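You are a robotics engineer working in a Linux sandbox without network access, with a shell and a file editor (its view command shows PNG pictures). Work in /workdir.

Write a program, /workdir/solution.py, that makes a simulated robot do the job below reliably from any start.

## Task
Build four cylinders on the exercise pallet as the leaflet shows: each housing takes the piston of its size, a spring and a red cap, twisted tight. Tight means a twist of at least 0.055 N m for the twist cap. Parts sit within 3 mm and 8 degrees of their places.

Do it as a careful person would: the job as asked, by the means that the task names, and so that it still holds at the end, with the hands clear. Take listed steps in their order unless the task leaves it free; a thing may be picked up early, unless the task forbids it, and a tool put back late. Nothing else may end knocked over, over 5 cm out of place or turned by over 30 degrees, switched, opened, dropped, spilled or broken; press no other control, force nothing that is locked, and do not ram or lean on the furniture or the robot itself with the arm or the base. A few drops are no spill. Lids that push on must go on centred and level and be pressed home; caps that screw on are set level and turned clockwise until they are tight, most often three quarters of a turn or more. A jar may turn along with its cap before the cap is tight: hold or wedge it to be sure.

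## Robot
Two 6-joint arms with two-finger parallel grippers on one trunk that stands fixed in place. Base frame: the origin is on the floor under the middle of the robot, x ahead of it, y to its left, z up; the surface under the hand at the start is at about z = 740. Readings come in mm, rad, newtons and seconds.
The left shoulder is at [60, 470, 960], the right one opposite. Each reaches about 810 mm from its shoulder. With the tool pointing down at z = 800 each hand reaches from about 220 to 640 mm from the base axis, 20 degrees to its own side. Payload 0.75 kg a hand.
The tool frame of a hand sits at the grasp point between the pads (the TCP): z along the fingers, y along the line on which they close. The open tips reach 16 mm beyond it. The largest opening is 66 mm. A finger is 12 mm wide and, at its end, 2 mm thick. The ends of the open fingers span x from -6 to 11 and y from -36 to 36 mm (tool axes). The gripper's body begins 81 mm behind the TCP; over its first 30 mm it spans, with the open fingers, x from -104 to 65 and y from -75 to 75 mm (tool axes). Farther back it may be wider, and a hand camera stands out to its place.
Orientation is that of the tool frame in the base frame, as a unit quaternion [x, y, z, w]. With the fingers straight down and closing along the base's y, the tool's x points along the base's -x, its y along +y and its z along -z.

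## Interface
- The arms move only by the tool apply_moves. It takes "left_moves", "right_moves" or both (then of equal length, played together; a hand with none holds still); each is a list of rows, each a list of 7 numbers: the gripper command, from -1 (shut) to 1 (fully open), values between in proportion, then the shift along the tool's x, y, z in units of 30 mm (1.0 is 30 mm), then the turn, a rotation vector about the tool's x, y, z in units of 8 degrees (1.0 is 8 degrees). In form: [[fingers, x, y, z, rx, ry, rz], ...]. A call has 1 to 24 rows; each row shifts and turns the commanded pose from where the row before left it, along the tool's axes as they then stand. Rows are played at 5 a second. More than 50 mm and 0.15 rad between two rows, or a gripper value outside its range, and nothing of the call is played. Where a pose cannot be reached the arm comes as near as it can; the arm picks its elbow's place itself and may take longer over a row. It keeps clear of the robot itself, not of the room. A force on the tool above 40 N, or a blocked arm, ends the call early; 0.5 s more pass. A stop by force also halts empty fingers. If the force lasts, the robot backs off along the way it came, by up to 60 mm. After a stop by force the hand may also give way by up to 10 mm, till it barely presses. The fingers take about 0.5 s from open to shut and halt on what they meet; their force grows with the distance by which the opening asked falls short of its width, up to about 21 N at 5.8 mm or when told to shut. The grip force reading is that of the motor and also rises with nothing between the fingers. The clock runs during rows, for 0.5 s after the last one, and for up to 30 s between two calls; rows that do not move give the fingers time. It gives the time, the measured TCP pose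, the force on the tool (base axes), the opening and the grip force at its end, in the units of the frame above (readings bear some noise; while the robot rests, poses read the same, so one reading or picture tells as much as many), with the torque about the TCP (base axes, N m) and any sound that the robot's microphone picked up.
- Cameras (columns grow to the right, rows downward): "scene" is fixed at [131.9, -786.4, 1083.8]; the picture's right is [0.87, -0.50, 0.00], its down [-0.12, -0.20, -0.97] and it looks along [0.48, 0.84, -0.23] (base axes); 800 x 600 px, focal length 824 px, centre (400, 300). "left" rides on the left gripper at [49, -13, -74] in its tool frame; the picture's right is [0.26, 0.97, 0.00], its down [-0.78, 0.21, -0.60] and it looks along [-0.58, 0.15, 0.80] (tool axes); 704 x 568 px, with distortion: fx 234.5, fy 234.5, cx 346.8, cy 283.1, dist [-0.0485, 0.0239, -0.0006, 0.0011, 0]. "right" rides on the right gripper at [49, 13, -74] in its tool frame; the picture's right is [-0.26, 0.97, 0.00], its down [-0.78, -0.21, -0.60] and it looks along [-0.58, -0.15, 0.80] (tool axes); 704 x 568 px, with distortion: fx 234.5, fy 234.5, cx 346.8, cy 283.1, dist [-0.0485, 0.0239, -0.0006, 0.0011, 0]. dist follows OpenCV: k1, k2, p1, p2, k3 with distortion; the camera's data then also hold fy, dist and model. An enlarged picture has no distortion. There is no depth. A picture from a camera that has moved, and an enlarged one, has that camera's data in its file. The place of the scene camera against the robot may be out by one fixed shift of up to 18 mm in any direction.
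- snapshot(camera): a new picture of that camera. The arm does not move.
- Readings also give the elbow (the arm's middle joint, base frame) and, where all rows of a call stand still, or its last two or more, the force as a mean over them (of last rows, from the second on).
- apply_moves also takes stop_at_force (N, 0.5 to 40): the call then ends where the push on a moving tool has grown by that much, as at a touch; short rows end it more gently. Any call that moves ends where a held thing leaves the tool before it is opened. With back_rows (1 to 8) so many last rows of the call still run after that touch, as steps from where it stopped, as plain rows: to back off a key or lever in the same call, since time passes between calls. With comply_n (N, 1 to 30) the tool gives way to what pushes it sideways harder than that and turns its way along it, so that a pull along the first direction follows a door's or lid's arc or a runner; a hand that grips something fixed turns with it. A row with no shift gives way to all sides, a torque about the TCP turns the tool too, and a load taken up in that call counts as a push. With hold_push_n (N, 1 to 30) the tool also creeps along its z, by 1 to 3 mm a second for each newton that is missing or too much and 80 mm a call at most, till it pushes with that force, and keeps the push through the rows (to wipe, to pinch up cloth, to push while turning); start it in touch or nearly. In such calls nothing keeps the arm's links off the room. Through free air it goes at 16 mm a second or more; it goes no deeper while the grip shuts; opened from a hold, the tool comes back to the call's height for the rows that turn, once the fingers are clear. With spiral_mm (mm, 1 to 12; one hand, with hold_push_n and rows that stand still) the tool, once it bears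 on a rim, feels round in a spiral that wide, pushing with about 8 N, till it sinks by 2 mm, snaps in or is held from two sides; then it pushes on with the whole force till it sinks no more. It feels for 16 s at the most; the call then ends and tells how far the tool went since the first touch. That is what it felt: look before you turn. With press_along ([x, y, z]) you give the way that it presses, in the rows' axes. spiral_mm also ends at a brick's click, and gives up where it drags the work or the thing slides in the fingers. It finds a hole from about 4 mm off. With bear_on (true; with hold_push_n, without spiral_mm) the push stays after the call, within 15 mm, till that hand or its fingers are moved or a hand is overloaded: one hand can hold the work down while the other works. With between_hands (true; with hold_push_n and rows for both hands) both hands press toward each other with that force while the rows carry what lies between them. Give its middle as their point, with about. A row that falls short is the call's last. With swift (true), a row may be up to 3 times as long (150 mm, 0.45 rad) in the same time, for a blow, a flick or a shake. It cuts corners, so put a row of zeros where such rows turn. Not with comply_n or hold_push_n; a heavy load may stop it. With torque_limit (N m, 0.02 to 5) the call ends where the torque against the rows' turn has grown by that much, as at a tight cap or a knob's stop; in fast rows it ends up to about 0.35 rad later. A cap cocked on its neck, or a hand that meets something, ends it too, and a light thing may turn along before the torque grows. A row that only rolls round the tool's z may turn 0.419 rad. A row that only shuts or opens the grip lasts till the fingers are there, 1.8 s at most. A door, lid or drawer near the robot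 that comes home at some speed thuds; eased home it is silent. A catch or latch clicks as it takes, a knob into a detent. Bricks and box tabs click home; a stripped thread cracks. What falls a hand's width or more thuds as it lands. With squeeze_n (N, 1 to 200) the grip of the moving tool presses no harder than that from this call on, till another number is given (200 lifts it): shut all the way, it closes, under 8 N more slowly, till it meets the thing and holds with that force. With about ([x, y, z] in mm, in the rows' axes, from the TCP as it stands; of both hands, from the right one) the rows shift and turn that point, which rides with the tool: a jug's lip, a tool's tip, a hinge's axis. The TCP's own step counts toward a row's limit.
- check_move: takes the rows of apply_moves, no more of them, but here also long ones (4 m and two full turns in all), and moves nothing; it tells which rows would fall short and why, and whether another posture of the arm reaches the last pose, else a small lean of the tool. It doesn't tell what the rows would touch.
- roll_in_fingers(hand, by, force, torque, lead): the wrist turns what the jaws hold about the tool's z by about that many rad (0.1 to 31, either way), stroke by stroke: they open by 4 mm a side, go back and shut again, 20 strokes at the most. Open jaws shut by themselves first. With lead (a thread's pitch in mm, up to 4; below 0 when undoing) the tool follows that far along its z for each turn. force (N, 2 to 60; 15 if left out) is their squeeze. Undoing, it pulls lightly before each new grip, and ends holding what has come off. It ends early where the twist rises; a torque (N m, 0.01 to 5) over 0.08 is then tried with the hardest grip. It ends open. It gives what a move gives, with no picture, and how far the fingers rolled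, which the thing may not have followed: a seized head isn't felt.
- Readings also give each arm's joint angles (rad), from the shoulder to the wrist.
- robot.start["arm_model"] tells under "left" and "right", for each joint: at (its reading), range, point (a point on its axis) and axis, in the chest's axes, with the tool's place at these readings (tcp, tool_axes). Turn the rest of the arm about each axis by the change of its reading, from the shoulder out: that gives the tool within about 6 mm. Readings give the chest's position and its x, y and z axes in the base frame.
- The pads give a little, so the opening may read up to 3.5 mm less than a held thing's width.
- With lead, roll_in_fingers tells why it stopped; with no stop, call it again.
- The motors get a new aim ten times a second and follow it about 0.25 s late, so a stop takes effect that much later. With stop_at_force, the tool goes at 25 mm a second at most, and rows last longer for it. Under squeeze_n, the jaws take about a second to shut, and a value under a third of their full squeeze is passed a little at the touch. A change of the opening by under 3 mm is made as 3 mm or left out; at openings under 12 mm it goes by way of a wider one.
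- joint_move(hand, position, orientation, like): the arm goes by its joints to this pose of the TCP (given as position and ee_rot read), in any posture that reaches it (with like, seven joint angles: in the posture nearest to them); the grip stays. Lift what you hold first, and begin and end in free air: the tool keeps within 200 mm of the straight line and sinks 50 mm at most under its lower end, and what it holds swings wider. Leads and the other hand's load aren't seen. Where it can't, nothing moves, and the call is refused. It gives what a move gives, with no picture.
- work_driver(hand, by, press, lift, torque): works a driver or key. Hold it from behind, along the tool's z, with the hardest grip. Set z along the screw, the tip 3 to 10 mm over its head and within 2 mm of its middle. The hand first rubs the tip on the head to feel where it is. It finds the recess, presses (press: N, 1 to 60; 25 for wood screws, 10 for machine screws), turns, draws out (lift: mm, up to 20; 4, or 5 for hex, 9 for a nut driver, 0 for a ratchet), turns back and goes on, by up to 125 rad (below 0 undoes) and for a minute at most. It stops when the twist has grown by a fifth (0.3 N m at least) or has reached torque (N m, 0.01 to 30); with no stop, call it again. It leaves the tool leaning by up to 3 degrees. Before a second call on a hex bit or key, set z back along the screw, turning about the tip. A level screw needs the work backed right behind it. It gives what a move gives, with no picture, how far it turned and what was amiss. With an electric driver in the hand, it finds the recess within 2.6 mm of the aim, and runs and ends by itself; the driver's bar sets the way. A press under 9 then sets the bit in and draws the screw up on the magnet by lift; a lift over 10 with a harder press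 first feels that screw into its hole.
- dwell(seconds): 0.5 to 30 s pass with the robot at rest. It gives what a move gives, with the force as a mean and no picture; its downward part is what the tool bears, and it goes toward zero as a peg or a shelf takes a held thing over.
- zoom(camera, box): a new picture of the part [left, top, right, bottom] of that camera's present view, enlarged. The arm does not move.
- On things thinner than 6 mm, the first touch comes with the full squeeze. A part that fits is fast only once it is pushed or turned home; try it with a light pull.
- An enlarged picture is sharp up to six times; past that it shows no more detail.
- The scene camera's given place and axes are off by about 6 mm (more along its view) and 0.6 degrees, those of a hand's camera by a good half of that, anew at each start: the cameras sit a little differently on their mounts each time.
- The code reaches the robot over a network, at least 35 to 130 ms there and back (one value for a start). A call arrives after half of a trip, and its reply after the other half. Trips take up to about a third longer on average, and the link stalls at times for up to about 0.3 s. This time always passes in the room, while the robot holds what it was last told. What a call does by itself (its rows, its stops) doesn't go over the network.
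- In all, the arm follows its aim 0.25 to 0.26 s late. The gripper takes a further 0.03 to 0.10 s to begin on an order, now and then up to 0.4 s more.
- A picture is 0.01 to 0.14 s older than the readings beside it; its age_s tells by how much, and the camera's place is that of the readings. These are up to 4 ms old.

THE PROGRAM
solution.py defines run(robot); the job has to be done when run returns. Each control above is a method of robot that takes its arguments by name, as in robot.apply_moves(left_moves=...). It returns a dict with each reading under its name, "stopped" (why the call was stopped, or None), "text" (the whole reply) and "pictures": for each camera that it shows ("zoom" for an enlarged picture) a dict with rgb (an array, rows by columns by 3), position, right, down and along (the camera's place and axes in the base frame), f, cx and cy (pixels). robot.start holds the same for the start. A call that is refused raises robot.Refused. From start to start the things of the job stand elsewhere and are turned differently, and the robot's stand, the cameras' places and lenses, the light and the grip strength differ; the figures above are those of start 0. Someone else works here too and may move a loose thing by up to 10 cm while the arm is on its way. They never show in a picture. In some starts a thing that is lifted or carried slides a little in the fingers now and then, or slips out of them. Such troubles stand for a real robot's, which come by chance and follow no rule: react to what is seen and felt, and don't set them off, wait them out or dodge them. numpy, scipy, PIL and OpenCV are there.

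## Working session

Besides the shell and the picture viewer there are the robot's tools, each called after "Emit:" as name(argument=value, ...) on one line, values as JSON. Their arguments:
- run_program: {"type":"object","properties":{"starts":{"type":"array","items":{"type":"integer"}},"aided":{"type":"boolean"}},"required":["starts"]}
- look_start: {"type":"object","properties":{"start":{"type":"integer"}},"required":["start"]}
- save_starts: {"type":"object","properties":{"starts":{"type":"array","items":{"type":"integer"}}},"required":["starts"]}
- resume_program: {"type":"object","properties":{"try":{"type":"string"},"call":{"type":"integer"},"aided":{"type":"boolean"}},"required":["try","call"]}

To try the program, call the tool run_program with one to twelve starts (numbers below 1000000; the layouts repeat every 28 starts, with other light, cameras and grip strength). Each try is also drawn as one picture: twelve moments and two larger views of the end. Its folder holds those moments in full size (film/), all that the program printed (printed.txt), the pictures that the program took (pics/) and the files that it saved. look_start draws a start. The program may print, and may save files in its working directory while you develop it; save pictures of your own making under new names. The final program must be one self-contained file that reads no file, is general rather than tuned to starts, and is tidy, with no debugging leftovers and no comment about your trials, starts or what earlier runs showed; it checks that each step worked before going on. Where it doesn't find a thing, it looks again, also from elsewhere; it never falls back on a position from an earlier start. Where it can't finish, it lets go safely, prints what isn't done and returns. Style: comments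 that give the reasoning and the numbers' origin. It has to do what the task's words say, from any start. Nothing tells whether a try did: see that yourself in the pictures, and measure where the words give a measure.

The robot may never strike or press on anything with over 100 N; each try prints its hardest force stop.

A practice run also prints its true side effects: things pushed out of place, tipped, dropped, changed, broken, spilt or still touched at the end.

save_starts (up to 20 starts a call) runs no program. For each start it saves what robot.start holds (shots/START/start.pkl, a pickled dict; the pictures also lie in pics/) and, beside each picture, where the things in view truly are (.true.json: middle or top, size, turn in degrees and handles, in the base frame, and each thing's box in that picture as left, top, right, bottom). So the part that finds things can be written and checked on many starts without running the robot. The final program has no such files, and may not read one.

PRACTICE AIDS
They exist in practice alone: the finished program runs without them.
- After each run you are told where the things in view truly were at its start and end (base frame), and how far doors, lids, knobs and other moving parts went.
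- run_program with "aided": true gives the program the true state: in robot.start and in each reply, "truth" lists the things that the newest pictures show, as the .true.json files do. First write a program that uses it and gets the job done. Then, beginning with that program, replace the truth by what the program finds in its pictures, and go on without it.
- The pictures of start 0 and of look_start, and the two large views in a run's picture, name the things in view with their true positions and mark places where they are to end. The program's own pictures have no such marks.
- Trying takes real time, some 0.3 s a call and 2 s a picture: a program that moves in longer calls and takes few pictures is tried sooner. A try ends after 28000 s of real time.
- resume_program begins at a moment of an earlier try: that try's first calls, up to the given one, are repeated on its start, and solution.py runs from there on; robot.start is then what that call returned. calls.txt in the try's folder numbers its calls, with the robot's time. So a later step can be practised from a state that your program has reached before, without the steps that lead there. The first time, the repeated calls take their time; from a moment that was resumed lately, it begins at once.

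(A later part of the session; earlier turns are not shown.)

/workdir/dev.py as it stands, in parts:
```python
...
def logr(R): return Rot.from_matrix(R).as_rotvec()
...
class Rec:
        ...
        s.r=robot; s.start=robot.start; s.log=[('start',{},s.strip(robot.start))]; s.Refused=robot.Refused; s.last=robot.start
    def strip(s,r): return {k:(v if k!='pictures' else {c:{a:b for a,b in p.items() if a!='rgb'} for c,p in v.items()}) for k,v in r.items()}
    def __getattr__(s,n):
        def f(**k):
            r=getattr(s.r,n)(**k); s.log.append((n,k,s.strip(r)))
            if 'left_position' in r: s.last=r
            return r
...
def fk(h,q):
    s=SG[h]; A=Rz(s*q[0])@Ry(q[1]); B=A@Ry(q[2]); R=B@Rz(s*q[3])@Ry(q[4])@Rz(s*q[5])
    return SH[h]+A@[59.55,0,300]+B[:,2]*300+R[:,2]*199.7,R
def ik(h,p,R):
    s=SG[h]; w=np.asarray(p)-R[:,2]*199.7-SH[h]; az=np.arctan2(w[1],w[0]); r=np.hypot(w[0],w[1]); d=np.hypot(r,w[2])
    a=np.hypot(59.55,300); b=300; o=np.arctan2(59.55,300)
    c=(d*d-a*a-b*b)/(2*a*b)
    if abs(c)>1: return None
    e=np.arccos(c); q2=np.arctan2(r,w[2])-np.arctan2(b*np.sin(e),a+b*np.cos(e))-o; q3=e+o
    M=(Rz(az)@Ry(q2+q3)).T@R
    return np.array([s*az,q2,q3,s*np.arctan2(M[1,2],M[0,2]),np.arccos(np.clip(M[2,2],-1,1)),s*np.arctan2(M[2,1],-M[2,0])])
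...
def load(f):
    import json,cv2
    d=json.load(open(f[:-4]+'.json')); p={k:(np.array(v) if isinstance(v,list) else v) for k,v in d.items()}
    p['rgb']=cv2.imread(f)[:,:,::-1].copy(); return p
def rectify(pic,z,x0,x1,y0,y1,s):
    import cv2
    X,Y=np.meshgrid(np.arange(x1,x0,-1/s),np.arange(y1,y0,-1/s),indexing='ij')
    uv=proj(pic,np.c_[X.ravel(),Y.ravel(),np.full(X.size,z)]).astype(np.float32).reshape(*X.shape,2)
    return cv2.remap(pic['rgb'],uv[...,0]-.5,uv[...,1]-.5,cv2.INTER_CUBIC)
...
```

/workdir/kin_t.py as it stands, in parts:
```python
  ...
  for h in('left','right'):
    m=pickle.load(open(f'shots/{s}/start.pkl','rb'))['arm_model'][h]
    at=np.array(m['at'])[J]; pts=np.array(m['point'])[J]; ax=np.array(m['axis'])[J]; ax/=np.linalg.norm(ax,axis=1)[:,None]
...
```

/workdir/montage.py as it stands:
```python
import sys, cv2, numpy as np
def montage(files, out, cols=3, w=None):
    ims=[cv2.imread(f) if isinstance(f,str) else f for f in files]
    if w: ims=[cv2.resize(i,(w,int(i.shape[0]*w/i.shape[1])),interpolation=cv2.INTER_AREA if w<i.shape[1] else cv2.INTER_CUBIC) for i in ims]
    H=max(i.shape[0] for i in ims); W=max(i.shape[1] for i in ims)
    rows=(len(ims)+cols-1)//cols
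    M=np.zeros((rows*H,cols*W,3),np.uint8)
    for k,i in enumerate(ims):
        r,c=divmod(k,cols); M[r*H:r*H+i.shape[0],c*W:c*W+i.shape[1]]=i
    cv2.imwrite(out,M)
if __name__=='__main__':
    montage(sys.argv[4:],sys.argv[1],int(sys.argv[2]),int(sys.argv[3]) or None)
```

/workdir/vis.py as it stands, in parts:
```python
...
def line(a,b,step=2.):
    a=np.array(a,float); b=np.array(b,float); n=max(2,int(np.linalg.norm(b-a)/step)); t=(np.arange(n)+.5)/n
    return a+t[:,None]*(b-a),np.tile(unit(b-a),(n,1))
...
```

```bash
cd /workdir && cat > t17.py <<'EOF'
from dev import *
d=pickle.load(open('runs/012_start0/ctl.pkl','rb'))
grp=np.cumsum([x[0]=='start' for x in d])
def jac(h,q):
    p,R=fk(h,q); return np.array([np.r_[(fk(h,q+e*1e-6)[0]-p)/1e3,logr(fk(h,q+e*1e-6)[1]@R.T)]/1e-6 for e in np.eye(6)]).T
Q=np.array([np.array(x[5])[[0,1,3,4,5,6]] for x in d]); E=np.array([ik('left',x[1],x[2]) for x in d])-Q
tau=np.array([jac('left',q).T@np.r_[x[7],x[8]] for q,x in zip(Q,d)])
tags=np.array([x[0] for x in d])
for g in (1,2,3):
    m=grp==g; print('q',Q[m].mean(0))
    for j in range(6):
        a,b=np.polyfit(E[m,j],tau[m,j],1); r=tau[m,j]-a*E[m,j]-b
        print('  J',j+1,'k %.1f'%-a,'zero at %.1f'%(-b/a*1e3),'res %.3f'%r.std(),'tau range',np.percentile(tau[m,j],[2,98]),'e range',np.percentile(E[m,j]*1e3,[2,98]))
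m=np.where((grp==2)&(tags=='j1'))[0]
for i in m[::2]: print(np.round(E[i]*1e3),tau[i])
EOF
python3 t17.py
```

```text
q [ 0.78  0.77  1.12 -0.    1.12  0.  ]
  J 1 k 20.7 zero at -1.2 res 0.275 tau range [-0.6   0.59] e range [-4.2   3.71]
  J 2 k 36.0 zero at -4.5 res 0.778 tau range [-1.42  1.81] e range [-32.41   7.39]
  J 3 k 181.8 zero at 3.4 res 1.107 tau range [-2.72  2.38] e range [-5.62 15.75]
  J 4 k 1.7 zero at 1.9 res 0.094 tau range [-0.21  0.17] e range [-2.22  6.53]
  J 5 k 27.1 zero at -15.4 res 1.043 tau range [-2.14  1.66] e range [-13.13   2.48]
  J 6 k 2.3 zero at 0.5 res 0.025 tau range [-0.05  0.05] e range [-5.91  5.6 ]
q [ 0.74  0.96  0.87 -0.    0.63  0.  ]
  J 1 k 9.8 zero at -1.4 res 0.355 tau range [-0.67  0.73] e range [-4.24  2.13]
  J 2 k 49.9 zero at -5.1 res 0.778 tau range [-1.57  2.25] e range [-35.94  12.04]
  J 3 k 27.1 zero at -4.2 res 1.164 tau range [-2.38  2.26] e range [-9.58 19.62]
  J 4 k 0.1 zero at 5.5 res 0.070 tau range [-0.14  0.14] e range [-5. 12.]
  J 5 k 59.3 zero at -12.1 res 0.750 tau range [-1.87  1.55] e range [-18.81   1.42]
  J 6 k 0.7 zero at -0.8 res 0.035 tau range [-0.07  0.06] e range [-10.15   7.8 ]
q [ 0.21  0.49  1.75  0.01  0.93 -0.01]
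  J 1 k 14.8 zero at -2.8 res 0.206 tau range [-0.42  0.38] e range [-4.91  2.24]
  J 2 k 34.5 zero at 7.0 res 0.504 tau range [-0.95  1.52] e range [-17.39  16.46]
  J 3 k 154.3 zero at -5.6 res 0.832 tau range [-2.07  1.98] e range [-16.85   3.67]
  J 4 k 6.3 zero at -12.1 res 0.092 tau range [-0.22  0.16] e range [-14.75  -4.85]
  J 5 k 50.4 zero at -6.0 res 0.709 tau range [-1.34  1.21] e range [-8.03  6.39]
  J 6 k 2.9 zero at 5.4 res 0.030 tau range [-0.06  0.06] e range [-0.91 10.58]
[-2. -6.  5. -2. -7.  2.] [-0.27  0.14  1.32  0.01  0.93  0.04]
[-2.  0.  7. -2. -7.  2.] [ 0.02 -0.99 -0.26  0.09  0.17  0.07]
[-2.  5.  1.  2.  0.  2.] [ 0.35 -1.38 -1.37  0.14 -0.59  0.06]
[-2.  0.  5.  2. -9.  2.] [ 0.22 -0.69 -0.    0.05  0.3   0.02]
[-2.  3.  5. -5. -7.  7.] [ 0.82 -1.31 -0.16  0.09  0.36 -0.03]
[-0.  5.  5.  9. -4. -9.] [ 0.9  -0.88 -0.47  0.19 -0.03  0.02]
[ -0.   1.   8.  10. -12. -10.] [-0.43  0.    0.94 -0.03  0.86  0.03]
[-2.  5.  1.  5. -4. -9.] [ 0.24 -0.88  0.31  0.01  0.43 -0.01]
[ -0.   0.   3.  -2. -11.   7.] [ 0.38  0.5   2.32  0.04  1.66 -0.02]
[-0.  5.  1. -5. -4.  9.] [ 0.16 -1.02 -0.43 -0.01  0.03 -0.04]
[-0. -2.  1.  5. -9. -7.] [ 0.04 -0.64  0.29 -0.06  0.46 -0.05]
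[-0. -8. 10.  5. -9. -7.] [-0.41 -0.35 -0.48 -0.06 -0.17 -0.  ]
[ -0. -16.  10.   5. -11.  -7.] [0.1  0.39 0.6  0.06 0.27 0.03]
[ -0. -20.  10.   5. -12.  -7.] [-0.57  0.92  0.55 -0.13  0.08 -0.04]
[ -0. -26.  10.   5. -12.  -7.] [-0.01  1.66  0.97  0.03  0.19  0.02]
[ -0. -32.  10.  10.  -9. -10.] [ 0.47  1.18 -0.8   0.13 -1.07  0.05]
[ -0. -37.  10.  -5. -12.   7.] [ 0.32  1.29 -0.94 -0.01 -1.18 -0.04]
[ -0. -36.  10.  10. -11. -10.] [-0.03  0.42 -1.53  0.   -1.3   0.01]
[ -0. -38.  12.   7. -16.  -5.] [-0.12  2.03  0.46 -0.04 -0.22 -0.03]
[ -0. -41.  15.  -3. -18.   7.] [-0.71  2.44  0.78 -0.16 -0.19 -0.03]
```

```bash
cd /workdir
cat > t18.py <<'EOF'
from dev import *
import cv2
from montage import montage
ims=[]
for s in (1,4,5,7):
    d=pickle.load(open(f'shots/{s}/start.pkl','rb')); p=d['pictures']['scene']
    im=rectify(p,740,280,900,-520,640,.8)[:,:,::-1].copy()
    for x in range(300,900,100): cv2.line(im,(0,int((900-x)*.8)),(12,int((900-x)*.8)),(255,255,255),1); cv2.putText(im,str(x),(14,int((900-x)*.8)+4),0,.4,(255,255,255))
    for y in range(-500,640,100): cv2.putText(im,str(y),(int((640-y)*.8)-10,490),0,.4,(255,255,255))
    ims.append(im)
montage(ims,'v/a.png',2)
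d=pickle.load(open('runs/011_start7/data.pkl','rb'))
for x in d[:6]:
    p,R=x['pose']; c=x['pic']; print(x['tag'],R.T@(c['position']-p),(R.T@np.c_[c['right'],c['down'],c['along']]).ravel()*100,c['f'],c['cx'],c['cy'],c.get('fy'))
montage([x['pic']['rgb'][:,:,::-1] for x in d if x['tag']=='survey'],'v/b.png',2)
EOF
python3 t18.py
```

```text
finger [ 47.07 -13.12 -74.09] [ 25.46 -77.5  -57.84  96.71  20.46  15.18   0.07 -59.8   80.14] 622.4 344.0 319.9 None
finger [ 46.9  -13.17 -74.19] [ 25.59 -77.57 -57.68  96.67  20.61  15.18   0.1  -59.65  80.26] 622.4 344.0 319.9 None
finger [ 47.05 -12.76 -73.89] [ 25.55 -77.48 -57.83  96.68  20.57  15.14   0.17 -59.78  80.16] 622.4 344.0 319.9 None
finger [ 47.   -12.85 -73.99] [ 25.57 -77.51 -57.78  96.67  20.61  15.13   0.19 -59.74  80.19] 622.4 344.0 319.9 None
survey [ 46.72 -13.32 -73.83] [ 25.61 -77.5  -57.77  96.66  20.71  15.07   0.29 -59.71  80.22] 234.5 346.8 283.1 234.5
survey [ 46.9  -13.08 -73.79] [ 25.67 -77.43 -57.84  96.65  20.61  15.3    0.08 -59.82  80.13] 234.5 346.8 283.1 234.5
```

View /workdir/v/a.png

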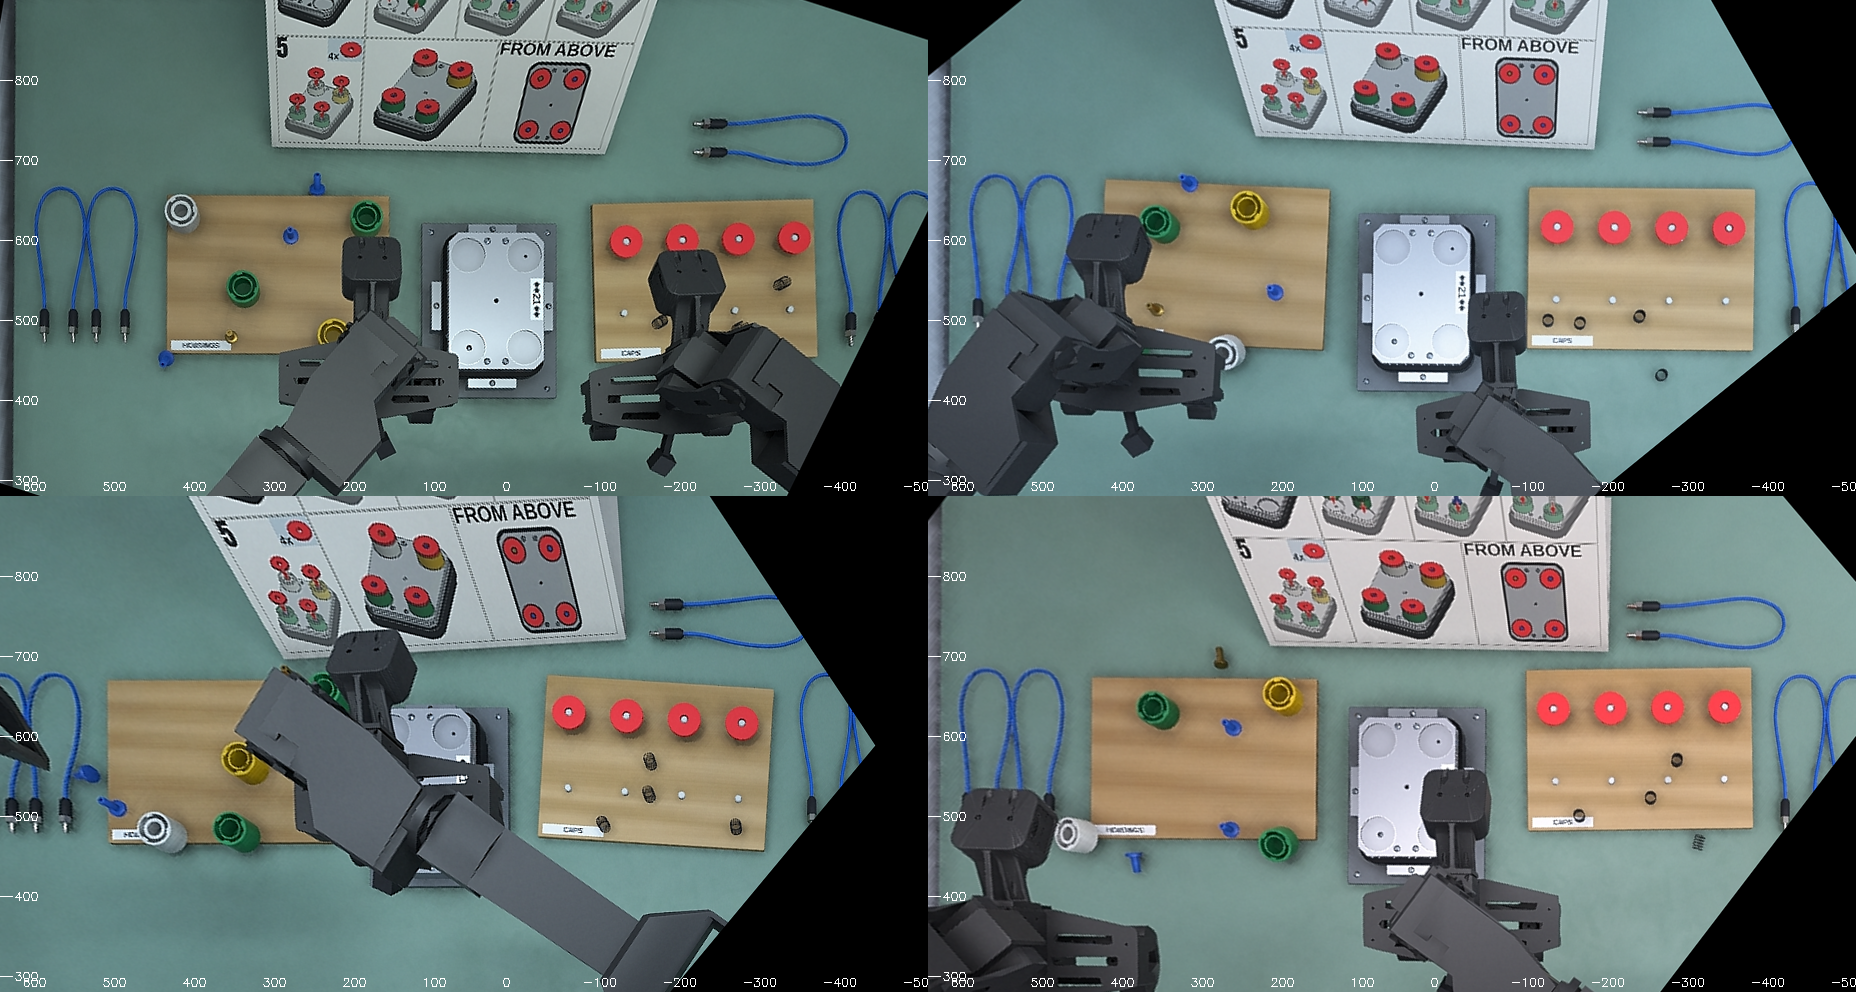

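View /workdir/v/b.png

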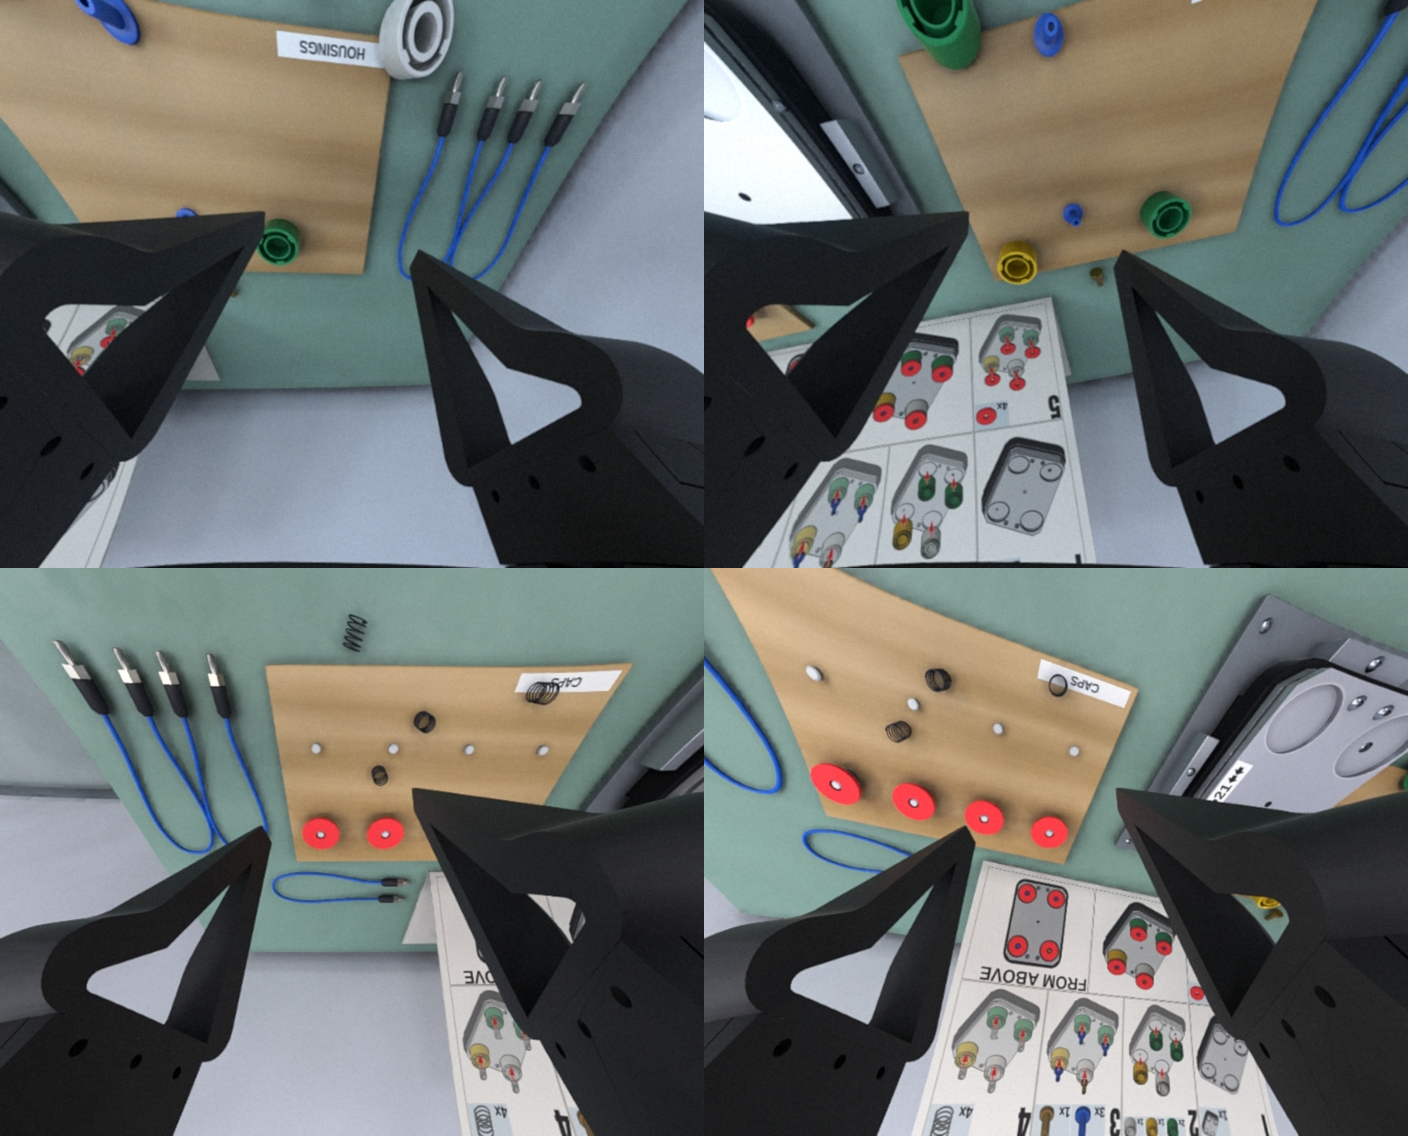

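```bash
cd /workdir && ls -la && cat src/a_base.py
```

```text
total 156
drwxr-xr-x  9 agent agent 4096 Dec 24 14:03 .
drwxr-xr-x 22 root  root  4096 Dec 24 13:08 ..
drwxr-xr-x  2 agent agent 4096 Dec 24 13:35 __pycache__
-rw-r--r--  1 agent agent  992 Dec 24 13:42 cal.py
-rw-r--r--  1 agent agent 5254 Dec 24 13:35 dev.py
-rw-r--r--  1 agent agent 1388 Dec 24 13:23 kin_t.py
-rw-r--r--  1 agent agent  637 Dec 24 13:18 lst.py
-rw-r--r--  1 agent agent  652 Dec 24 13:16 montage.py
-rw-r--r--  1 agent agent  834 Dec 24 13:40 off.pkl
drwxr-xr-x  2 agent agent 4096 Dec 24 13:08 pics
drwxr-xr-x 18 agent agent 4096 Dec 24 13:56 runs
drwxr-xr-x 30 agent agent 4096 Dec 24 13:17 shots
-rw-r--r--  1 agent agent  978 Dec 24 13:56 solution.py
drwxr-xr-x  2 agent agent 4096 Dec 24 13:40 src
drwxr-xr-x  3 agent agent 4096 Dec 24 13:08 start0
-rw-r--r--  1 agent agent 1347 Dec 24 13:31 t1.py
-rw-r--r--  1 agent agent 1858 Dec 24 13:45 t10.py
-rw-r--r--  1 agent agent 1750 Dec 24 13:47 t11.py
-rw-r--r--  1 agent agent 1723 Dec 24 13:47 t12.py
-rw-r--r--  1 agent agent 1143 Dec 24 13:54 t13.py
-rw-r--r--  1 agent agent  481 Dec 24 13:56 t14.py
-rw-r--r--  1 agent agent 1706 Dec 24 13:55 t15.py
-rw-r--r--  1 agent agent 1329 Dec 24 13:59 t16.py
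-rw-r--r--  1 agent agent  854 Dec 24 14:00 t17.py
-rw-r--r--  1 agent agent  848 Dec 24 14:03 t18.py
-rw-r--r--  1 agent agent 2326 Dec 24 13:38 t2.py
-rw-r--r--  1 agent agent  891 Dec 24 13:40 t3.py
-rw-r--r--  1 agent agent  374 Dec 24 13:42 t4.py
-rw-r--r--  1 agent agent 1092 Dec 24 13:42 t5.py
-rw-r--r--  1 agent agent  790 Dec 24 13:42 t6.py
-rw-r--r--  1 agent agent 1184 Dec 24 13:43 t7.py
-rw-r--r--  1 agent agent  965 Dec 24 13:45 t8.py
-rw-r--r--  1 agent agent  837 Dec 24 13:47 t9.py
drwxr-xr-x  2 agent agent 4096 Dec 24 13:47 v
-rw-r--r--  1 agent agent 4513 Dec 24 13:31 vis.py
-rw-r--r--  1 agent agent 1395 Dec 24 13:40 vt.py
import itertools

import cv2
import numpy as np
from numpy.lib.stride_tricks import sliding_window_view
from scipy.spatial import ConvexHull
from scipy.spatial.transform import Rotation

# ---------------------------------------------------------------- geometry

UP = np.array([0.0, 0.0, 1.0])
DEG = np.pi / 180
norm = np.linalg.norm


def unit(v):
    v = np.asarray(v, float)
    return v / np.maximum(norm(v, axis=-1, keepdims=True), 1e-12)


def rot(v):
    """The rotation matrix of a rotation vector."""
    return cv2.Rodrigues(np.asarray(v, float))[0]


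def rotvec(R):
    return Rotation.from_matrix(R).as_rotvec()


def angle(a, b):
    return np.arccos(np.clip(unit(a) @ unit(b), -1, 1))


def swing(a, b):
    """The least rotation that takes direction a to direction b."""
    return rot(unit(np.cross(a, b)) * angle(a, b))


def pose(R=np.eye(3), p=(0, 0, 0)):
    T = np.eye(4)
    T[:3, :3], T[:3, 3] = R, p
    return T


def inv(T):
    return pose(T[:3, :3].T, -T[:3, :3].T @ T[:3, 3])


def apply(T, P):
    return np.asarray(P, float) @ T[:3, :3].T + T[:3, 3]


def shifted(T, d):
    return pose(T[:3, :3], T[:3, 3] + d)


def turned(T, R, about):
    return pose(R @ T[:3, :3], about + R @ (T[:3, 3] - about))


def level(az):
    return np.array([np.cos(az), np.sin(az), 0.0])
```

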